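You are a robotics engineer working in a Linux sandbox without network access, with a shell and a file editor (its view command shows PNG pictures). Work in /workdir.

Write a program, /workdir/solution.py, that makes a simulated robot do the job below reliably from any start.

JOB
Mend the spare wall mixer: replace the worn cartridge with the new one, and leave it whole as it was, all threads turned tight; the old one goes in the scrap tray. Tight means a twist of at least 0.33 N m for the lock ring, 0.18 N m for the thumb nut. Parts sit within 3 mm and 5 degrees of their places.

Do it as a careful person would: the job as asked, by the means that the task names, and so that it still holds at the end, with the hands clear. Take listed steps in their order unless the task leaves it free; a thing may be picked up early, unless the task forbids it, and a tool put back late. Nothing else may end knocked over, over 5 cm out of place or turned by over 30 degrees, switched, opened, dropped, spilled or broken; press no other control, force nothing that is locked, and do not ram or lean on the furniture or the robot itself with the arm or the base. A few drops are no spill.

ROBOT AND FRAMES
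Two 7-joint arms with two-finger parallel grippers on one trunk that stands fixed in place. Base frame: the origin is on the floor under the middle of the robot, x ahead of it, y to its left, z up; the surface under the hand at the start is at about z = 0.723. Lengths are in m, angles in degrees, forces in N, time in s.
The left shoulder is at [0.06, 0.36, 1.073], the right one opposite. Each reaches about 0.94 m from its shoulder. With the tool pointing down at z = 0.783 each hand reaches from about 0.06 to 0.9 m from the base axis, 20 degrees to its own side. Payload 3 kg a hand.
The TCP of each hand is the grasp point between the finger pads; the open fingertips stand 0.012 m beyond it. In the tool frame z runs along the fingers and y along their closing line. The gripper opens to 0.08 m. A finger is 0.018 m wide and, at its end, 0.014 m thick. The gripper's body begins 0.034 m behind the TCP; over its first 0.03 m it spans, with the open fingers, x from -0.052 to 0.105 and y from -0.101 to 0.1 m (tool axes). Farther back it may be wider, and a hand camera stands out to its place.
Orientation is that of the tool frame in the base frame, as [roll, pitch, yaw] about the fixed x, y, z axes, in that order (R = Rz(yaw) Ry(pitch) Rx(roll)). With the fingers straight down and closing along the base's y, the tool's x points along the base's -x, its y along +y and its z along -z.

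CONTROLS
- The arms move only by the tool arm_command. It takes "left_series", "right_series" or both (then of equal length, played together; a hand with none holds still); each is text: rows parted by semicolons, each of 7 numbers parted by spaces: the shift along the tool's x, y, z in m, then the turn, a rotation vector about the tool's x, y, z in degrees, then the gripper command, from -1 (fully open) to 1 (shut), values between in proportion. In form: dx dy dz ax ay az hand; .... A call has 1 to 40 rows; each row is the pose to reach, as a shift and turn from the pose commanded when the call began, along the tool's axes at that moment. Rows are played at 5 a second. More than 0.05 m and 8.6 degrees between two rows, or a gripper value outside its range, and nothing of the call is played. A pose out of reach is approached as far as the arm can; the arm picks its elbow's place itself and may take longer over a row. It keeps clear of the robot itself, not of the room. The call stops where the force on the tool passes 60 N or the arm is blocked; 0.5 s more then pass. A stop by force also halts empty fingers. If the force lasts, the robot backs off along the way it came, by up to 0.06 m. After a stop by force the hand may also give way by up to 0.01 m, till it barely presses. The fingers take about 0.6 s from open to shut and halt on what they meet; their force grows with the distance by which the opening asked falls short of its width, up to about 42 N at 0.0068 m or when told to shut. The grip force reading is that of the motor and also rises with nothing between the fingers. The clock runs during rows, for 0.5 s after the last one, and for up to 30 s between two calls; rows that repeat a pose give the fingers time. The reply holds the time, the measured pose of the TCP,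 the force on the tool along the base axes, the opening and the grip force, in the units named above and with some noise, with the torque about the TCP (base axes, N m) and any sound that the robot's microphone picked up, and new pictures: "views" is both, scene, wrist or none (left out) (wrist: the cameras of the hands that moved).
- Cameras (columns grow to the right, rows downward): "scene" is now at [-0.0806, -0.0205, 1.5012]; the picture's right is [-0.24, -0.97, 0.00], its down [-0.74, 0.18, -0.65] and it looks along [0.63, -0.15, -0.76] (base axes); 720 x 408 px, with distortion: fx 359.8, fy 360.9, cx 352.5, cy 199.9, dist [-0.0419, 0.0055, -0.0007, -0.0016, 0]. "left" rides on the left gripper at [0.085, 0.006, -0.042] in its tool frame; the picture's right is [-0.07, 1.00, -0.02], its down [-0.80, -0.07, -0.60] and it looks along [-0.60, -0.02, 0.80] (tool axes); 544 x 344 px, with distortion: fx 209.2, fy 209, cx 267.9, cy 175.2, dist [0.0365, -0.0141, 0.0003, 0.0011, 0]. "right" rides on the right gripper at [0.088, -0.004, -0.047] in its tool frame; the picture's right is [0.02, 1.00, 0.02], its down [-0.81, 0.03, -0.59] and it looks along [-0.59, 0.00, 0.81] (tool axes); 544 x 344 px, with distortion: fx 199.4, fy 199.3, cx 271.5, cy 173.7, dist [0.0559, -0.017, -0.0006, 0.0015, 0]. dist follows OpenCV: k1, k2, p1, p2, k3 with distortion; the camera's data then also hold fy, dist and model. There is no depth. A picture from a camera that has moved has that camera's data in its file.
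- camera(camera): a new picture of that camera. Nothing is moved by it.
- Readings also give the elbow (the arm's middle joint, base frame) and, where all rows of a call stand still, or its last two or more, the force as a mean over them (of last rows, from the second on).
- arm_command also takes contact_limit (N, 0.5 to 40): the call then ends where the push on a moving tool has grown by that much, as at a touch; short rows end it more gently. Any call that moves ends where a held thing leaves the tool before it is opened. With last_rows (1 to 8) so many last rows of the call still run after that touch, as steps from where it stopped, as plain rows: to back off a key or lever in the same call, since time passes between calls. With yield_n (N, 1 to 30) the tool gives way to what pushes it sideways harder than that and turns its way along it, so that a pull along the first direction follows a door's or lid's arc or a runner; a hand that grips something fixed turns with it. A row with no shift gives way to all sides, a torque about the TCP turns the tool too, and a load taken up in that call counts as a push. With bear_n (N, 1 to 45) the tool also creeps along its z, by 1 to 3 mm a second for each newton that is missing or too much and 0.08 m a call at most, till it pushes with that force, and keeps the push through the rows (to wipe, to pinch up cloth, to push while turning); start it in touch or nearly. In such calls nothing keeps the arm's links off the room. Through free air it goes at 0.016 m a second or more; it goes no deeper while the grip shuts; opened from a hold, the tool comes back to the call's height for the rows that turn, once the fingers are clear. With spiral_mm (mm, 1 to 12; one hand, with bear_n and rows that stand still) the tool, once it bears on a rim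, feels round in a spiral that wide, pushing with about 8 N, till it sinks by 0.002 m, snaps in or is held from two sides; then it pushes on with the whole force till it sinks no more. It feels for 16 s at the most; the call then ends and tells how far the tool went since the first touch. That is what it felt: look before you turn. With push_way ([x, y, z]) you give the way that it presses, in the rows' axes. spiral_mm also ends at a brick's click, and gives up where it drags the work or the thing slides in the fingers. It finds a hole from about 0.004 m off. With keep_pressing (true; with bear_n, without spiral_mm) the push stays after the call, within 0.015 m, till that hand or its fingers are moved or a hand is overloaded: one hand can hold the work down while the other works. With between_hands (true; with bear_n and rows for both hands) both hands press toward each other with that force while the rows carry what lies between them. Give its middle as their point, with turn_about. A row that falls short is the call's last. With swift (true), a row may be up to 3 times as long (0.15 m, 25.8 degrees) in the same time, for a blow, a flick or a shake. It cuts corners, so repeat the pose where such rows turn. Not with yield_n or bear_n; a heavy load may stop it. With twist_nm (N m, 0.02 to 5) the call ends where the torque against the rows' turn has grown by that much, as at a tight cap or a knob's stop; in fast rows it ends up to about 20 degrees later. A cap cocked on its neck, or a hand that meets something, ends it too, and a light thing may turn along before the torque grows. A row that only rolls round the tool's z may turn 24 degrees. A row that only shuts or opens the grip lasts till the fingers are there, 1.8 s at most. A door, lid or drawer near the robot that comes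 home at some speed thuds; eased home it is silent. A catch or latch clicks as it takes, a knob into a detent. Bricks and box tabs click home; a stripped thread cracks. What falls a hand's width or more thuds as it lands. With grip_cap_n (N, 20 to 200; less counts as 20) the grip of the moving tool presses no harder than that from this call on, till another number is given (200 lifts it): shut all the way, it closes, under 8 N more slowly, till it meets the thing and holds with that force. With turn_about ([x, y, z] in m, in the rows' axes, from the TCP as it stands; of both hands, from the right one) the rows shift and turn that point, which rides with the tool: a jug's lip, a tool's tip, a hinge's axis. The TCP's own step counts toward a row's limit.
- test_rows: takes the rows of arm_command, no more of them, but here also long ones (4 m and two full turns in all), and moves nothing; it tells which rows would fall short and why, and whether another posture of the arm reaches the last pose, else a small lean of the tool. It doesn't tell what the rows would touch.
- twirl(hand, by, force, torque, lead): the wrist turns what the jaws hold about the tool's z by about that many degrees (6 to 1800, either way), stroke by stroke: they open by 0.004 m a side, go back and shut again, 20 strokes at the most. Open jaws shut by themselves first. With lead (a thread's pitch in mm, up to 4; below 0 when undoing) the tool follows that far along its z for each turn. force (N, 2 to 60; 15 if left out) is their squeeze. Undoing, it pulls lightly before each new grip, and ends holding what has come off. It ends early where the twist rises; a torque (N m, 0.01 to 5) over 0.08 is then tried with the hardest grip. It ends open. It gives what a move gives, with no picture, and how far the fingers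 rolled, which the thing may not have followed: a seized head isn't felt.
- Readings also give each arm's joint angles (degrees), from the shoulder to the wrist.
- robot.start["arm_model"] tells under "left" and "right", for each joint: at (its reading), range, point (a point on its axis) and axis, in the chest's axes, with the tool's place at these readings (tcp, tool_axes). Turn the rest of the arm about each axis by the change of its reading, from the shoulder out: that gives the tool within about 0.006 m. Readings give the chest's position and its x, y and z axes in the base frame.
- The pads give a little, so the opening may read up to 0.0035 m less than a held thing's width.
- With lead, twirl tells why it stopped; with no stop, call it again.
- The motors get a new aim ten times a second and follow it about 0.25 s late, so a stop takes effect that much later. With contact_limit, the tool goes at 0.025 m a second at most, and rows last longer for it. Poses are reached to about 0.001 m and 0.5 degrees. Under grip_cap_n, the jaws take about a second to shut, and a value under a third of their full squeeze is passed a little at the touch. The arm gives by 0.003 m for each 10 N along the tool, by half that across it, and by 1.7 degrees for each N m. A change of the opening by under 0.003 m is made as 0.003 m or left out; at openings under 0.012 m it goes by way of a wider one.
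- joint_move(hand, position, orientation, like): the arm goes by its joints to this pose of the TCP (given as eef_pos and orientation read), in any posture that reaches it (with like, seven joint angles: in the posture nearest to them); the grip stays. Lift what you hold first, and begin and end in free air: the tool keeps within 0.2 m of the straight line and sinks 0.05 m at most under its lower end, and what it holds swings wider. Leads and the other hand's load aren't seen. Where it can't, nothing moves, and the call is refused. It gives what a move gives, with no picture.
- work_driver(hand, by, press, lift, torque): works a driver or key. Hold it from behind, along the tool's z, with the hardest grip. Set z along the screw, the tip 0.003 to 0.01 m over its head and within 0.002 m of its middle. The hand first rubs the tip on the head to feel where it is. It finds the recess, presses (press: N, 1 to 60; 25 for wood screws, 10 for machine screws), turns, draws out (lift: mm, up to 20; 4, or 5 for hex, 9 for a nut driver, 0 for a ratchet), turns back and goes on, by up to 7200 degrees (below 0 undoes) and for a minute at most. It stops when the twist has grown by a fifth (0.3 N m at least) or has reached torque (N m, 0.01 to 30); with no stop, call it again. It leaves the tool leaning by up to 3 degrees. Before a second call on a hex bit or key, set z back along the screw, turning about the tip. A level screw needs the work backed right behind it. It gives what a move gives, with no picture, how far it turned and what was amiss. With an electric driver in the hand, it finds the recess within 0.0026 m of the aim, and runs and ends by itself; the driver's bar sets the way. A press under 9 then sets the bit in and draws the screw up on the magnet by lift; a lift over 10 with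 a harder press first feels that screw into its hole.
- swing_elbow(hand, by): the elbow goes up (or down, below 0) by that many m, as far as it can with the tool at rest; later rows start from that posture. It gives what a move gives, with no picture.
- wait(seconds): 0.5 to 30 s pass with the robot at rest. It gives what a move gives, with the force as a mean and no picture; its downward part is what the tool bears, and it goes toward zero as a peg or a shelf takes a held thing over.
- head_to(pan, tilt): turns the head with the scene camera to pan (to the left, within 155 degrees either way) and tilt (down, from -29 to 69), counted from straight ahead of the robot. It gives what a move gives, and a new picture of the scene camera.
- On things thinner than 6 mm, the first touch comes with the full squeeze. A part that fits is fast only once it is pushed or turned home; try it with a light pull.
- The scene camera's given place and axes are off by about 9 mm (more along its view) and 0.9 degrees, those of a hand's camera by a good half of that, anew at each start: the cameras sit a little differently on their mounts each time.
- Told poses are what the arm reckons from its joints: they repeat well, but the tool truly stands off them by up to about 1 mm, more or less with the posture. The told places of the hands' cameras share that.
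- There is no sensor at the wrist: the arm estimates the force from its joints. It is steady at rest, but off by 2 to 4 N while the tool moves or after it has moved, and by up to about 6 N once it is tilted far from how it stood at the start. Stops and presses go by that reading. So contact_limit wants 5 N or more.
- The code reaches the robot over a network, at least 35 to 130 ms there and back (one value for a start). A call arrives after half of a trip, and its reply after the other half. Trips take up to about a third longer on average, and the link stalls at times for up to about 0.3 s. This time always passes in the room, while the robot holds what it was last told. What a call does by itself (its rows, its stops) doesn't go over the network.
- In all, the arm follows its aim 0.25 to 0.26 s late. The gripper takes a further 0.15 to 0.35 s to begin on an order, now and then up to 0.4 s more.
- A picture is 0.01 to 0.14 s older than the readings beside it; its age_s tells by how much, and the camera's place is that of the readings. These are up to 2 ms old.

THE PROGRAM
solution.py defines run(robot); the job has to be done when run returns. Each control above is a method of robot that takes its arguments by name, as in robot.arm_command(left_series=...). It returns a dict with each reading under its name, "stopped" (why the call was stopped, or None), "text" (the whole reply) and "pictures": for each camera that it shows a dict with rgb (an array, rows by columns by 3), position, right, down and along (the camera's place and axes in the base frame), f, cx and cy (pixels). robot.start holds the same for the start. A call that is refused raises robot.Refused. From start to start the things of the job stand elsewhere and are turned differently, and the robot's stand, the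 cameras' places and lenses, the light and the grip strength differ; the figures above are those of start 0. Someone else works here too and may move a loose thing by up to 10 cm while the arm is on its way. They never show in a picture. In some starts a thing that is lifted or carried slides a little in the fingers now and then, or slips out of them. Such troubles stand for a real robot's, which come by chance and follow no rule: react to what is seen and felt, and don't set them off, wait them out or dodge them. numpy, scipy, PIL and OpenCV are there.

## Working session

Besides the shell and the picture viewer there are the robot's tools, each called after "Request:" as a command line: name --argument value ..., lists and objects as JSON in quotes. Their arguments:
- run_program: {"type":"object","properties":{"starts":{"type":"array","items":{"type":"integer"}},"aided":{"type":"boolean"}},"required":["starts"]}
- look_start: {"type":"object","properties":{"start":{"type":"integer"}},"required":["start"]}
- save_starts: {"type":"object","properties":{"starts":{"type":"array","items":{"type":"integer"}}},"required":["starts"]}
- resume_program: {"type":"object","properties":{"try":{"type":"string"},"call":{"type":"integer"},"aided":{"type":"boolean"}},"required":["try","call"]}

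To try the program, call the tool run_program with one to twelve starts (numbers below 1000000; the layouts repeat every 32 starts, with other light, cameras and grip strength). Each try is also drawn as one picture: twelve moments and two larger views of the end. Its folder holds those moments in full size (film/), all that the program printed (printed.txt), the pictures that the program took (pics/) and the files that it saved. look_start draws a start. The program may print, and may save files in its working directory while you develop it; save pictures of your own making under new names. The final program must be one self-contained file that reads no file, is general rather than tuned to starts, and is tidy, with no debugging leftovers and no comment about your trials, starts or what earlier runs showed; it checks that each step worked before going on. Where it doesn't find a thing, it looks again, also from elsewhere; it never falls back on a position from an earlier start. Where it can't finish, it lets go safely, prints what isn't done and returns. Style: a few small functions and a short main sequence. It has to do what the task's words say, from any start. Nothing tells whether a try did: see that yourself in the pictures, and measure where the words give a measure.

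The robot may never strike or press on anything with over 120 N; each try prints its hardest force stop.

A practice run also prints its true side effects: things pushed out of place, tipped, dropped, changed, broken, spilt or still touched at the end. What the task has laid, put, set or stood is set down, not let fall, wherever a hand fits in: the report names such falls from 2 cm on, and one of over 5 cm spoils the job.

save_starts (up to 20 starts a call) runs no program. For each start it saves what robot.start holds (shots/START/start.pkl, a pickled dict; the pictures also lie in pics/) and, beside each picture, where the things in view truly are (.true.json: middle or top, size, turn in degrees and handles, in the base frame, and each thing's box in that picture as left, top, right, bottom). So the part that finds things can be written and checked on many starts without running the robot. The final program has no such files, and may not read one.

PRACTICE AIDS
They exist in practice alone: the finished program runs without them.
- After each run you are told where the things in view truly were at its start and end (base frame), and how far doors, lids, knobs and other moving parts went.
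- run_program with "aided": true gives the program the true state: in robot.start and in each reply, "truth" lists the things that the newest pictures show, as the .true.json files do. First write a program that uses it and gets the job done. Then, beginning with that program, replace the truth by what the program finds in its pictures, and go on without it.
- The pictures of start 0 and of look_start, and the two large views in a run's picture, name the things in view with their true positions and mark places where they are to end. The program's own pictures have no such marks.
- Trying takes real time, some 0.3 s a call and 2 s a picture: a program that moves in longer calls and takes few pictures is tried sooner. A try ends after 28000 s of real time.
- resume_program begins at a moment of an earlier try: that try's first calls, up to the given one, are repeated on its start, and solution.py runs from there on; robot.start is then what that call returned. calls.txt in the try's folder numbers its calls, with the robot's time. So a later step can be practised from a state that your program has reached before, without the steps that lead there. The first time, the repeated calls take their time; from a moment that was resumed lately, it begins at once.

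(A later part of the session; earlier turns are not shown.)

```bash
cd /workdir; cat src/g_handle.py src/h_steps.py
```

```text
# ---------------------------------------------------------------- handling parts

PLAY = 20 * MM  # how much wider than a part the jaws open
PUSH_FIT = 49  # N to push the cartridge home or pull it out


def room_to_handle(bench, part):
    """The headroom without the part and, unless it has fallen over, without those that it is stacked with."""
    return bench.headroom([other for other in bench.parts if other is part or (part.upright and bench.on_mixer(other))])


def workable(bench, arm, hand, width, room):
    """Whether the arm gets to this pose, touching nothing and keeping off the leaflet behind the work."""
    if not arm.reaches(hand):
        return False
    bulk = placed(hand, arm.bulk(min(width + PLAY, WIDE)))
    return room(bulk).min() > 2 * MM and bench.behind(bulk).max() < max(0, bench.behind(hand[:3, 3]) + 0.072)


def upright_grips(bench, part, fitting):
    """Hand poses around a standing part, each with the part's width and a drawback."""
    for rank, (height, width, turn) in enumerate(part.holds[:1] if fitting else part.holds):
        if bench.on_mixer(part):
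            height = max(height, bench.palm_on_stud - part.pose[2, 3])
        for yaw in range(0, 1 if fitting and part.keyed else 360, turn):
            for lean in [0] if fitting else range(-40, 41, 10):
                yield part.pose @ pose(z=height + abs(lean) * 0.1 * MM, yaw=yaw, pitch=lean), width, 60 * rank


def fallen_grips(part):
    """Hand poses across the waist of a part that lies on another face, each with its width and a drawback."""
    waist = placed(part.pose, [0, 0, 0.47 * part.shape.points[:, 2].max()])
    waist[2] = max(waist[2], placed(part.pose, part.shape.points)[:, 2].min() + TIPS + 7 * MM)
    for turn in range(0, 360, 180 if part.keyed or abs(part.pose[2, 2]) < 0.7 else 30):
        level = pose(*waist, part.heading + turn)
        width = np.ptp(placed(inv(level) @ part.pose, part.shape.hulls[0].points)[:, 1])
        for hand in level @ pose(pitch=np.arange(-30, 51, 5)):
            if placed(inv(hand) @ part.pose, part.shape.points)[:, 2].max() < PALM - MM:
                yield hand, width, 0


def choose_grip(bench, part, goals, fitting=False):
    """The easiest (arm, hand pose, width) to take the part with and hold it at one of the goals, or None."""
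    room = room_to_handle(bench, part)
    if part.upright:  # the jaws will set it straight
        axis = bench.mixer[:2, 3] if bench.on_mixer(part) else part.middle[:2]
        part.pose = pose(*axis, part.pose[2, 3], bearing((part.pose if part.keyed else bench.mixer)[:, 0]))
    grips = [(awkwardness(bench, hand) + drawback + 150 * bench.arms.index(arm), arm, hand, width)
             for hand, width, drawback in (upright_grips(bench, part, fitting) if part.upright else fallen_grips(part))
             for arm in (bench.arms[:1] if fitting else bench.arms)]
    for _, arm, hand, width in sorted(grips, key=lambda grip: grip[0]):
        ends = goals @ inv(part.pose) @ hand
        if workable(bench, arm, hand, width, room) and any(workable(bench, arm, end, width, room) for end in ends):
            return arm, hand, width
    return None


def awkwardness(bench, hand):
    return 4 * tilt_of(hand) + abs(bearing((inv(bench.mixer) @ hand)[:, 0]))


def easiest_goal(bench, goals):
    """The pose among these that the held part is put in most easily, or None."""
    arm, room = bench.arm, room_to_handle(bench, bench.held)
    goals = [goal for goal in goals if workable(bench, arm, raised(goal @ inv(bench.grip), 5 * MM), arm.opening, room)]
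    return min(goals, key=lambda goal: awkwardness(bench, goal @ inv(bench.grip)), default=None)


def turned_round(frame, keyed=False):
    return frame @ pose(yaw=np.arange(0, 360, 360 if keyed else 15))


def room_around(bench, part):
    """A function that tells how far the part is, in some pose, from all else and from the lane."""
    solid = cKDTree(np.vstack([bench.obstacles([part]), placed(bench.mixer, LANE)])[:, :2])
    return lambda frame: solid.query(placed(frame, part.shape.points)[:, :2])[0].min()


def free_places(bench, part, arms, wanted=0.07):
    """Some places on the table before the mixer that these arms reach: near ones with the wanted room first."""
    room, places = room_around(bench, part), []
    for x, y, _ in WORK_AREA:
        place = bench.mixer @ pose(x, y)
        if all(0.33 < norm(place[:2, 3] - arm.shoulder[:2]) < 0.72 for arm in arms) and room(place) > 0.04:
            places.append((-min(room(place), wanted), np.hypot(x + 0.05, y - 0.08), place))
    return [place for *_, place in sorted(places, key=lambda entry: entry[:2])[:40:10]]


def entry(bench, part):
    """How far above its seat the part meets the mixer."""
    return (COLLAR_TOP if len(part.holds) > 1 else STUD_TOP) * bench.unit - part.seat


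def grasp(bench, part, arm, hand, width):
    bench.change_to(arm)
    above = raised(hand, placed(part.pose, part.shape.points)[:, 2].max() + TIPS + 20 * MM - hand[2, 3])
    bench.travel(above)
    arm.settle(above, MM)
    if not bench.on_mixer(part):
        if fit_outline([arm.look()], part.shape, part.pose, [MM, MM, 0, 0, 0, 0])[1] < 0.8 * GOOD_MATCH:
            raise Trouble(f"the {part.name} has moved")
    arm.jaws(width + PLAY)
    arm.press(arm.hand[2, 3] - hand[2, 3], 10, 4 * MM)
    short = max(0, arm.hand[2, 3] - hand[2, 3])
    if short > 5 * MM:
        raise Trouble(f"the fingers do not get round the {part.name}")
    if bench.on_mixer(part) and hand[2, 3] < bench.palm_on_stud + MM:  # a shallow grip: feel how deep it can be
        arm.push(5)
        short = arm.hand[2, 3] + 0.5 * MM - hand[2, 3]
    arm.settle(raised(hand, short), 0.3 * MM)
    arm.jaws(0)
    if abs(arm.opening - width) > 4 * MM:
        raise Trouble(f"the jaws did not close on the {part.name}")


def unscrew(arm, part):
    """Turns the gripped part until a light pull lifts it."""
    start, width = arm.hand, arm.opening
    for turn in (360, 720, 360, 360, 360, 360):
        if not arm.press(-6 * MM, 10):
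            return
        arm.move(start)
        arm.twirl(by=-turn, torque=0.9)
        if arm.opening < 0.75 * width:  # the fingers slid off
            arm.jaws(width + PLAY)
        arm.settle(start, 0.5 * MM)
        arm.jaws(0)
    raise Trouble(f"the {part.name} does not come off its thread")


def pick_up(bench, part, arm, hand, width):
    grasp(bench, part, arm, hand, width)
    hand, seated = arm.hand, bench.on_mixer(part)
    if seated and part.thread:
        unscrew(arm, part)
        part.pose[2, 3] = max(part.pose[2, 3], bench.seat(part)[2, 3] + part.proud)
    bench.held, bench.grip = part, inv(hand) @ part.pose
    if seated and part.proud and not part.thread:
        arm.push(-PUSH_FIT)
    if seated and (rise := entry(bench, part) + 5 * MM - height_over_seat(bench)) > 0:
        arm.press(-rise, 25, 4 * MM)
        if height_over_seat(bench) < entry(bench, part):
            raise Trouble(f"the {part.name} did not come away")


def height_over_seat(bench):
    return (bench.arm.hand @ bench.grip - bench.seat(bench.held))[2, 3]


def let_go(bench):
    """Opens the jaws where they are and draws the hand up, making sure that nothing comes along."""
    arm, part = bench.arm, bench.held
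    if part:
        bench.held, part.pose = None, arm.hand @ bench.grip
        if not arm.holding or tilt_of(part.pose) > 5:
            part.trace, part.pose = part.middle, None
    start, gap = arm.hand, arm.opening + PLAY / 2
    for _ in range(3):
        arm.jaws(gap)
        arm.press(arm.hand[2, 3] - start[2, 3] + 2 * MM, 6)  # strips off a light part that clings to a pad
        arm.jaws(gap + PLAY / 2)
        arm.move(raised(arm.hand, 70 * MM), 15 * MM)
        arm.jaws(0)
        if arm.opening < 3 * MM:
            break
    arm.jaws(WIDE)


def set_down(bench, goal):
    arm, into_tray = bench.arm, bench.over_tray(goal[:3, 3])
    bench.carry(raised(goal, 40 * MM if into_tray else CLEARANCE))
    bottom = (goal @ inv(bench.grip))[2, 3]
    arm.press(arm.hand[2, 3] - bottom + arm.sag + 5 * MM, 6)
    if arm.hand[2, 3] - bottom > CLEARANCE or apart(arm.hand @ bench.grip, goal) > CLEARANCE:
        raise Trouble(f"the {bench.held.name} does not get to its place")
    let_go(bench)


def shift(bench, part, goals):
    """Moves the part into one of these poses. Tells whether there was a way to."""
    if plan := choose_grip(bench, part, goals):
        pick_up(bench, part, *plan)
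        if (goal := easiest_goal(bench, goals)) is None:
            raise Trouble(f"the {part.name} cannot be put down in this grip")
        set_down(bench, goal)
    return bool(plan)


def as_it_lies(part):
    """The pose in which the part rests evenly over the origin, on the face that it lies on now."""
    points = placed(part.pose, part.shape.points)
    low, high = points.min(0), points.max(0)
    return pose() if part.upright else pose(*-(low + high)[:2] / 2, -low[2]) @ part.pose


def put_aside(bench, part, arms):
    """Moves the part to a free place, if possible with its key or blade toward the robot. Tells whether it could."""
    choices = itertools.product((part.keyed and part.upright, False), free_places(bench, part, arms))
    return any(shift(bench, part, turned_round(place, keyed) @ as_it_lies(part)) for keyed, place in choices)


def clear_around(bench, part, reach):
    """Puts aside one of the loose parts that lie this close to the part. Tells whether it could."""
    outline = cKDTree(placed(part.pose, part.shape.points))
    gaps = {other: outline.query(placed(other.pose, other.shape.points))[0].min()
            for other in bench.parts if other is not part and bench.on_table(other)}
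    for other in sorted(gaps, key=gaps.get):
        if gaps[other] < reach:
            locate(bench, other)
            if put_aside(bench, other, bench.arms[:1]):
                return True
    return False


def sweeps(bench, part):
    """Lines of hand poses along which the shut fingertips push the part toward open table, the best first."""
    solid, points = cKDTree(bench.obstacles([part])[:, :2]), placed(part.pose, part.shape.hulls[0].points)
    ways = pose(*part.middle[:2], points[:, 2].min(), bearing(bench.mixer[:, 0]) + np.arange(0, 360, 30))
    openness = [solid.query(placed(way, [0.06, 0, 0])[:2])[0] - 0.01 * way[0, 0] for way in ways]
    heights = np.arange(8 * MM, np.ptp(points[:, 2]) - 2 * MM, 2 * MM)
    for way in ways[np.argsort(openness)[:-7:-1]]:
        stations = placed(inv(way), points)[:, 0].min() + np.linspace(-20, 30, 4) * MM
        for lean, height, yaw in itertools.product((0, -15, 15, -30, 30, 45), heights, (180, 0, 90, 270)):
            yield way @ pose(x=stations, z=height, yaw=yaw, pitch=lean) @ pose(z=TIPS)


def rake_out(bench, part):
    """Pushes a part that the jaws cannot get round away from what it lies against. Tells whether it could."""
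    room = bench.headroom([part])
    for hands, arm in itertools.product(sweeps(bench, part), bench.arms):
        if not bench.on_mixer(part) and all(workable(bench, arm, hand, -PLAY, room) for hand in hands):
            bench.change_to(arm)
            bench.travel(raised(hands[0], 0.05))
            arm.jaws(0)
            bench.travel(hands[0])
            arm.play(hands, contact_limit=10)
            arm.move(raised(arm.hand, 0.06))
            arm.jaws(WIDE)
            part.trace, part.pose = hands[-1][:3, 3], None
            return True
    return False


def park(bench, part, arms):
    """Puts the part aside where these arms reach it, or else makes room to take it."""
    if not (put_aside(bench, part, arms) or clear_around(bench, part, 0.035)
            or rake_out(bench, part) or clear_around(bench, part, 0.12)):
        raise Trouble(f"there is no way to take the {part.name} and put it down")


def tip_over(bench, part):
    """Turns a fallen part on to its next face, or else lays it another way round where there is room for that."""
    level, tips = pose(yaw=part.heading), [(80, 0), (75, 0), (75, 8), (70, 8), (65, 8)]  # degrees, mm over the table
    if part.name == "lever":
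        level, tips = level @ pose(yaw=90), [(55, 48), (50, 40)]
    places = free_places(bench, part, bench.arms[:1], 0.13)[:2]
    for (angle, height), place in itertools.product([*tips, (0, 0)], places):
        turns = pose(pitch=min(angle, tilt_of(part.pose)) * np.array([1, -1]))
        tipped = min(level @ turns @ inv(level) @ part.pose, key=tilt_of)
        headings = pose(yaw=np.arange(0, 360, 15) if angle else np.arange(60, 121, 15))
        if shift(bench, part, raised(place, height * MM) @ headings @ part.shape.resting(tipped)):
            return
    park(bench, part, bench.arms)


def free_hand(bench):
    """After a mishap: a part that is still held and not on the mixer goes on the table."""
    arm, part = bench.arm, bench.held
    if part and arm.holding:
        bench.grip = raised(bench.grip, -arm.sag)
        part.pose = arm.hand @ bench.grip
        if not bench.on_mixer(part) or height_over_seat(bench) > entry(bench, part) - 5 * MM:
            goals = [goal for place in free_places(bench, part, [arm]) for goal in turned_round(place)]
            if (goal := easiest_goal(bench, goals @ as_it_lies(part))) is None:
                raise Trouble(f"there is no room to put the {part.name} down")
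            return set_down(bench, goal)
    let_go(bench)


# ---------------------------------------------------------------- the job

RING_DRAG = 2  # degrees by which the lock ring takes the cartridge along within the play of its key


def take_off(bench, part):
    for _ in range(4):
        locate(bench, part)
        if not bench.on_mixer(part):
            return
        park(bench, part, bench.arms[:1])
    raise Trouble(f"the {part.name} is still on the mixer")


def spread_out(bench, parts):
    """Moves parts that have fallen close to something to free places, while the mixer is low."""
    for part in parts:
        if part.pose is None or room_around(bench, part)(part.pose) < 0.06:
            locate(bench, part)
            if put_aside(bench, part, bench.arms[:1]) or rake_out(bench, part):
                locate(bench, part)


def scrap(bench, part):
    for _ in range(6):
        find_tray(bench)
        locate(bench, part)
        if bench.over_tray(part.middle):
            return
        lays = [lay for lay in turned_round(pose(z=TRAY_FLOOR)) @ as_it_lies(part)
                if abs(placed(lay, part.shape.points)[:, 0]).max() < 39 * MM]
        if not shift(bench, part, bench.tray @ lays):
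            park(bench, part, bench.arms)
    raise Trouble(f"the {part.name} is not in the scrap tray")


def fetch(bench, part):
    """Takes the part in a grip for fitting, by way of the table if there is no such grip yet."""
    for _ in range(10):
        locate(bench, part)
        if not part.upright:
            tip_over(bench, part)
        elif plan := choose_grip(bench, part, turned_round(bench.seat(part), part.keyed), fitting=True):
            return pick_up(bench, part, *plan)
        else:
            park(bench, part, bench.arms)
    raise Trouble(f"no grip on the {part.name} serves")


def line_up(bench, part):
    """Brings the held part over the mixer, and looks where the two are by now. Gives the hand's pose at the seat."""
    arm, over = bench.arm, entry(bench, part) + CLEARANCE
    turn = pose(yaw=RING_DRAG * (part.name != "lever") if part.keyed else bearing(bench.grip[:, 0]))
    bench.carry(raised(bench.seat(part) @ turn, over))
    view, believed = arm.look(), arm.hand @ bench.grip
    fit_mixer(bench, [view], PLACE)
    found, score = fit_outline([view], part.shape, believed, [MM, MM, 3 * MM, 2 * part.keyed, 2, 0])
    if score > GOOD_MATCH:
        slide = numbers(inv(believed) @ found)
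        bench.grip = bench.grip @ pose(z=slide[2], yaw=slide[3] * (part.name == "lever"))
    return bench.seat(part) @ turn @ inv(bench.grip)


def insert(bench, part):
    """Lowers the held part on its seat, or on the start of its thread or push fit."""
    arm = bench.arm
    arm.settle(raised(line_up(bench, part), entry(bench, part) + 7 * MM), 0.2 * MM)
    for _ in range(4):
        if not arm.press(height_over_seat(bench) - part.proud - 3 * MM, 7):
            arm.press(part.proud + 8 * MM, 7, MM)
        if height_over_seat(bench) < part.proud + 5 * MM:
            return
        arm.play([arm.hand] * 3, bear_n=8, spiral_mm=3)
    raise Trouble(f"the {part.name} does not go down")


def tighten(bench, part):
    """Screws the part down in short bouts, so that the fingers stay deep and the palm clear of the stud."""
    arm, (pitch, tight), (height, width, _) = bench.arm, part.thread, part.holds[0]
    arm.jaws(arm.opening + PLAY / 2)
    bench.held, part.pose = None, bench.seat(part)
    arm.press(arm.hand[2, 3] - part.pose[2, 3] - height, 6, MM)
    if part.pose[2, 3] + height < bench.palm_on_stud:
        arm.push(5)
    lowest = pose(*bench.mixer[:2, 3], arm.hand[2, 3] + MM, bearing(arm.hand[:, 0]))

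    def bout(turn, torque):
        arm.settle(raised(lowest, pitch * MM * turn / 360), 0.4 * MM)
        stopped = arm.twirl(by=turn, lead=pitch, torque=torque)
        reached = "rose to the torque" in str(stopped)
        if stopped and not reached:  # the fingers slid up or off
            arm.jaws(width + PLAY)
            lowest[2, 3] -= 0.5 * MM
        return reached

    if next((count for count in range(14) if bout(240, 1.25 * tight)), 0) < 2:
        raise Trouble(f"the {part.name} does not run down its thread and turn tight")
    for _ in range(2):  # a thread that was stopped in full swing gives a little more
        bout(30, 1.6 * tight)


def check_seat(bench, part):
    if not measure(bench, part, bench.seat(part)):
        raise Trouble(f"the {part.name} is not on the mixer")
    offset = inv(bench.seat(part)) @ part.pose
    if norm(offset[:2, 3]) > 3 * MM or not -5 * MM < offset[2, 3] < 3 * MM or tilt_of(offset) > 8:
        raise Trouble(f"the {part.name} does not sit right")


def fit(bench, part):
    fetch(bench, part)
    insert(bench, part)
    if part.thread:
        tighten(bench, part)
    elif part.proud:
        bench.arm.push(PUSH_FIT)
    let_go(bench)
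    check_seat(bench, part)


def persist(step, bench, *things, tries=6):
    """Does a step, and after a mishap frees the hand and begins it anew."""
    for attempt in range(1, tries + 1):
        try:
            if attempt > 1:
                free_hand(bench)
            return step(bench, *things)
        except (Trouble, bench.robot.Refused) as trouble:
            if attempt == tries:
                raise Trouble(trouble) from trouble
            print(f"Setback: {trouble}.")


def take_stock(bench):
    find_mixer(bench)
    *fitted, new = bench.parts = make_parts(bench.unit)
    for part in fitted:
        part.pose = bench.seat(part)
    new.trace = placed(bench.mixer, [0, -0.1, 0])
    persist(find_tray, bench, tries=2)
    persist(search, bench, new, tries=2)


def mend(bench):
    nut, lever, sleeve, ring, worn, new = bench.parts
    for part in nut, lever, sleeve, ring:
        persist(take_off, bench, part)
    persist(scrap, bench, worn)
    persist(spread_out, bench, [ring, sleeve, lever, nut])
    for part in new, ring, sleeve, lever, nut:
        persist(fit, bench, part)
    persist(scrap, bench, worn)
    if not measure(bench, lever, bench.seat(lever)) or abs(bearing((inv(bench.mixer) @ lever.pose)[:, 0])) > 5:
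        raise Trouble("the lever stands askew")


def withdraw(bench):
    if bench.mixer is not None:
        bench.travel(bench.arm.home)


def give_up(bench, trouble):
    print(f"The mixer is not mended: {trouble}.")
    with suppress(Trouble):
        persist(free_hand, bench, tries=2)
    with suppress(Trouble, bench.robot.Refused):
        if bench.held:
            bench.arm.press(0.2, 6, 5 * MM)
            let_go(bench)
    for part in bench.parts:
        worn = part.name == "worn cartridge"
        if part.pose is None or not (bench.over_tray(part.middle) if worn else bench.on_mixer(part)):
            print(f"The {part.name} is not in its place.")


def run(robot):
    bench = Bench(robot)
    try:
        take_stock(bench)
        persist(mend, bench, tries=2)
        print("The mixer is mended, and the worn cartridge is in the scrap tray.")
    except (Trouble, robot.Refused) as trouble:
        give_up(bench, trouble)
    with suppress(Trouble):
        persist(withdraw, bench, tries=2)
```

```bash
cd /workdir; cat src/d_parts.py src/e_bench.py
```

```text
# ---------------------------------------------------------------- the mixer's make

# Lengths are in mm for a mixer of the usual size; the cameras measure the size of this one.
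MARKS = np.array([[0, 46.35, 55], [0, -46.35, 55],  # the hot and the cold dot, then the board's screws
                  [47.4, 116.45, 16.7], [47.4, -115.55, 16.7], [-38.1, 116.45, 16.7], [-38.1, -115.55, 16.7]])
BOARD = (-52, 62), (-129, 129), (0, 16)
CASTINGS = [((-24, 24), (-24, 24), (0, 70)), ((-12, 12), (-12, 12), (0, 82)), ((-10, 10), (-86, 86), (0, 55)),
            ((-28, 28), (-104, 104), (0, 27)), ((24, 155), (-10, 95), (0, 58))]
COLLAR_TOP, STUD_TOP, SPOUT_END = 82, 134.8, 150
CARTRIDGE = [lathe((12.2, 0), (12.2, 33.1)), lathe((8.6, 33.1), (8.6, 40.8)), lathe((5.8, 40.8), (5.8, 58.3), sides=4),
             lathe((2.7, 58.3), (2.7, 72.5), sides=16), bar((-12, 2.1, 14, 19.9), (-15.8, 2.1, 14, 19.9))]
COLOURS = {
    "wood": lambda view: (view.warmth > 0.3) & (view.red > 0.08) & (view.red < 0.5),
    "red": lambda view: view.red > 0.55,
    "blue": lambda view: view.warmth < -0.4,
    "brass": lambda view: (view.warmth > 0.6) & (view.red < 0.55),
    "brown": lambda view: (view.warmth > 0.17) & (view.red < 0.55),
    "black": lambda view: (view.light < -0.35) & (abs(view.warmth) < 0.35),
    "chrome": lambda view: abs(view.warmth) < 0.35,
}


@dataclass(eq=False)
class Part:
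    name: str
    shape: Shape
    colour: str
    seat: float  # the height of its foot in the whole mixer
    holds: list  # ways to grip it: TCP over its foot, width, degrees between like grips; the first is for fitting
    keyed: bool = False  # whether it fits only one way round
    proud: float = 0.0  # how far over its seat it rests until it is screwed or pushed home
    thread: tuple = None  # pitch in mm, and the torque that counts as tight
    pose: np.ndarray = None  # None while it is not known where or how it lies
    trace: np.ndarray = None  # where to look for it first then

    @property
    def middle(self):
        return placed(self.pose, self.shape.middle)

    @property
    def upright(self):
        return tilt_of(self.pose) < 30

    @property
    def heading(self):
        """The bearing along which it lies when it has fallen over."""
        return bearing(self.pose[:, 0 if self.name == "lever" else 2])

    @cached_property
    def rests(self):
        """For each face that it may lie on, its poses on a level ground; the upright ones first."""
        if self.name == "lever":
            faces = [(face, 6) for face in pose(pitch=[0, -8, -5, -5], roll=[0, 180, 90, -90])]
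        elif self.keyed:
            faces = [(pose(), 72), (pose(pitch=90), 10)]
        else:
            faces = [(pose(), 360), (pose(pitch=90), 10), (pose(pitch=180), 360)]
        return [pose(yaw=np.arange(0, 360, step)) @ self.shape.resting(face) for face, step in faces]


def make_parts(unit):
    """The parts from the top down, and the new cartridge."""
    def part(name, solids, rims, colour, seat, ledges, proud=0.0, **more):
        palm_over_stud = (STUD_TOP - seat - max(proud, 2)) * unit - PALM
        holds = [(max(ledge * unit + TIPS + 1.5 * MM, palm_over_stud), width * unit, turn)
                 for ledge, width, turn in ledges]
        return Part(name, Shape(solids, rims, unit), colour, seat * unit, holds, proud=proud * unit, **more)

    blade = bar((-11, 8, 1.2, 10.2), (-77, 5.9, 0.3, 9.7), (-79.8, 3.4, 0.3, 9.7))
    stem_and_neck = [(42, 8, 90), (33.6, 17, 15)]
    return [
        part("thumb nut", [lathe((11.7, 0), (11.7, 14.3), (10, 17.3))], [lathe((2.9, 0), sides=12)],
             "black", 123.3, [(3, 23, 15)], proud=4.5, thread=(1.0, 0.18)),
        part("lever", [lathe((13, 0), (13, 18.5), (10.7, 20)), blade], [lathe((6.1, z), sides=4) for z in (0, 20)],
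             "chrome", 103.3, [(3, 26, 180)], keyed=True),
        part("cover sleeve", [lathe((25, 0), (25, 29), (23, 32.1))], [lathe((9.2, 32.1)), lathe((22, 0))],
             "chrome", 70.3, [(2, 49.5, 15)]),
        part("lock ring", [lathe((20.6, 0), (20.6, 26.3))], [lathe((8.9, 26.3)), lathe((17, 0))],
             "brass", 73, [(2, 41.3, 15)], proud=4.5, thread=(1.5, 0.33)),
        part("worn cartridge", CARTRIDGE, [], "brown", 61.5, stem_and_neck, keyed=True, proud=11.5),
        part("new cartridge", CARTRIDGE, [], "blue", 61.5, stem_and_neck, keyed=True, proud=11.5),
    ]


# ---------------------------------------------------------------- the work place

TRAY_RIM = [((x, x), (-60, 60), (28, 28)) for x in (-49, 49)] + [((-49, 49), (y, y), (28, 28)) for y in (-60, 60)]
TRAY_FLOOR, CLEARANCE = 4 * MM, 15 * MM
LANE = block((-100, -100), (-140, 140), (0, 0))  # kept free before the board, to carry parts along
WORK_AREA = np.array([[x, y, 0] for x in np.arange(-0.24, 0.01, 0.02) for y in np.arange(-0.3, 0.31, 0.02)])


class Bench:
    """What is known of the work place, and the arms' ways through it."""

    def __init__(self, robot):
        self.robot = robot
        self.arms = [Arm(robot, "left"), Arm(robot, "right")]
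        self.mixer = self.tray = self.held = self.grip = None  # grip: the held part's pose in the hand
        self.unit, self.parts = MM, []

    def seat(self, part):
        return raised(self.mixer, part.seat)

    @property
    def palm_on_stud(self):
        """The height of the TCP at which the palm meets the cartridge's stud."""
        return self.mixer[2, 3] + STUD_TOP * self.unit - PALM

    def on_mixer(self, part):
        return part.pose is not None and apart(part.pose, self.mixer) < 15 * MM

    def over_tray(self, points):
        return self.tray is not None and (abs(placed(inv(self.tray), points)[..., :2]) < [0.049, 0.06]).all(-1)

    def on_table(self, part):
        return part.pose is not None and not self.on_mixer(part) and not self.over_tray(part.middle)

    def floor(self, points):
        """These points, let down on the table, the board or the tray's floor."""
        local = placed(inv(self.mixer), points)[..., :2] / self.unit
        low, high = np.transpose(BOARD)
        over_board = ((low[:2] < local) & (local < high[:2])).all(-1)
        height = over_board * high[2] * self.unit + self.over_tray(points) * TRAY_FLOOR
        return np.stack([points[..., 0], points[..., 1], self.mixer[2, 3] + height], -1)

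    def whereabouts(self, part):
        """The part's pose or, while that is not known, the likeliest one."""
        if part.pose is not None:
            return part.pose
        lost_at = pose(*self.floor(part.trace))
        return self.seat(part) if apart(lost_at, self.mixer) < 0.06 else lost_at

    def obstacles(self, leave_out):
        points = [placed(self.mixer, block(*box) * self.unit / MM) for box in [BOARD, *CASTINGS]]
        points += [placed(self.tray, block(*box)) for box in TRAY_RIM if self.tray is not None]
        points += [placed(self.whereabouts(part), part.shape.points) for part in self.parts if part not in leave_out]
        return np.concatenate(points)

    def headroom(self, leave_out=(), margin=6 * MM):
        """A function that tells how far points stay above all that stands on the table within the margin."""
        def cells(points):
            return tuple(np.clip((points[:, :2] + [0, 0.9]) / (3 * MM), 0, 599).astype(int).T)

        heights, solid = np.full((600, 600), self.mixer[2, 3]), self.obstacles(leave_out)
        np.maximum.at(heights, cells(solid), solid[:, 2])
        heights = ndimage.maximum_filter(heights, 2 * round(margin / (3 * MM)) + 1)
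        return lambda points: points[:, 2] - heights[cells(points)]

    def safe_heights(self, way, bulk):
        """For each pose of the way, how low the hand may be with these points on it."""
        room = self.headroom([self.held])
        return np.array([hand[2, 3] - room(placed(hand, bulk)).min() + CLEARANCE for hand in pose(*way.T)])

    def travel(self, goal):
        """Takes the empty hand to the goal, high enough to pass over everything, and feels its way down."""
        arm = self.arm
        if arm.twisted:
            arm.untwist()
        level = self.safe_heights(paced(arm.way_to(goal)), arm.bulk(arm.opening)).max()
        if apart(arm.hand, goal) > 0.05:
            level = max(level, self.mixer[2, 3] + 0.11)
        if arm.hand[2, 3] < level - MM:
            arm.move(raised(arm.hand, level - arm.hand[2, 3]), 15 * MM)
        if goal[2, 3] < level - MM:
            arm.move(raised(goal, level - goal[2, 3]))
            if arm.press(level - goal[2, 3], 12, 5 * MM):
                raise Trouble("the hand met something on its way down")
        arm.move(goal)

    def route(self, start, end):
        """The corners of the way that keeps a load lowest: round other things rather than over them."""
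        within_reach = [point for point in placed(self.mixer, WORK_AREA[::2]) if self.arm.covers(point, -0.05)]
        stations = np.array([end, start, *within_reach])
        stations[:, 2] = self.mixer[2, 3] - 5 * MM
        legs = np.linspace(stations[:, None], stations, 40)
        heights = [-self.headroom([self.held], margin * MM)(legs.reshape(-1, 3)) for margin in (15, 30, 45)]
        costs = np.reshape(heights, (-1, *legs.shape[1:3])).mean(0) * (norm(legs[-1] - legs[0], axis=2) + 5 * MM)
        onward, taken = dijkstra(costs, indices=0, return_predecessors=True)[1], [1]
        while taken[-1]:
            taken.append(onward[taken[-1]])
        return stations[taken]

    def carry(self, goal):
        """Takes the held part to the goal, slowly and low over the table, so that it cannot fall far."""
        arm, points = self.arm, self.held.shape.points / MM
        load = placed(self.grip, block(*zip(points.min(0), points.max(0))))
        ends = arm.way_to(goal @ inv(self.grip))
        route = self.route(*(placed(pose(*end), load.mean(0)) for end in ends))
        way = np.linspace(*ends, len(route))
        way[:, :3] += route - np.linspace(route[0], route[-1], len(route))
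        way = paced(way)
        heights = self.safe_heights(way, np.vstack([arm.bulk(arm.opening), load]))
        way[:, 2] = ndimage.maximum_filter1d(np.maximum(heights, ends[:, 2].min()), 5)
        arm.follow(np.vstack([ends[0], way]), 11 * MM)

    def change_to(self, arm):
        if arm is not self.arm:
            self.arm.untwist()
            self.arm.settle(self.arm.home, 10 * MM)
            self.arm = arm
            arm.untwist()
        if arm.mount is None:
            known = self.mixer, self.unit
            survey_mixer(self)
            self.mixer, self.unit = known

    def reach_for(self, point, short):
        """Goes on with the first arm if it gets this near the point, or else with the nearer one."""
        nearer = min(self.arms, key=lambda arm: norm(point - arm.shoulder))
        self.change_to(self.arms[0] if self.arms[0].covers(point, short) else nearer)

    def behind(self, points):
        """How far points lie behind the end of the spout, where the leaflet may stand."""
        return placed(inv(self.mixer), points)[..., 0] - SPOUT_END * self.unit

    def drawn_in(self, hand):
        """The pose moved toward the robot until the hand is clear of the leaflet and within reach."""
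        hand = pose(*-max(0, self.behind(hand[:3, 3]) + 0.115) * self.mixer[:3, 0]) @ hand
        inward = (self.arm.shoulder - hand[:3, 3]) * [0.01, 0.01, 0]
        while self.arm.stretch(hand) > ARM_LENGTH:
            hand = pose(*inward) @ hand
        while self.arm.stretch(hand) < ARM_FOLDED:
            hand = pose(x=0.01) @ hand
        return hand

    def look_from(self, hand):
        hand = self.drawn_in(hand)
        room = self.headroom()(placed(hand, self.arm.bulk(self.arm.opening))).min()
        self.travel(raised(hand, max(0, CLEARANCE - room)))
        return self.arm.look()

    def look_around(self, point):
        """Three close pictures of this point, by an arm that gets near it."""
        self.reach_for(point, 0.03)
        above = self.drawn_in(raised(pose(*point), 0.04))
        turn = np.interp(apart(above, pose(*point)), [0.04, 0.2], [90, 40])
        turn *= np.sign(self.arm.wrist_turn(self.arm.hand) - 45 * self.arm.side)
        return [self.look_from(above @ pose(yaw=self.arm.heading(above) + way * turn)) for way in (1, -1, 0)]

    def look_about(self, first):
        """Wide pictures, one by one: of this point, then of all the table."""
        points = placed(self.mixer, [(x, y, 0) for x in (0, -0.2) for y in (-0.5, -0.25, 0, 0.25, 0.5)])
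        for point in [first, *sorted(points, key=lambda point: norm(point - first))]:
            self.reach_for(point, 0.15)
            above = pose(*point[:2], self.mixer[2, 3] + 0.22, bearing(self.mixer[:, 0])) @ pose(x=-0.04)
            lean = np.interp(apart(self.drawn_in(above), above), [0, 0.15], [15, -10])
            yield self.look_from(above @ pose(pitch=lean))
```

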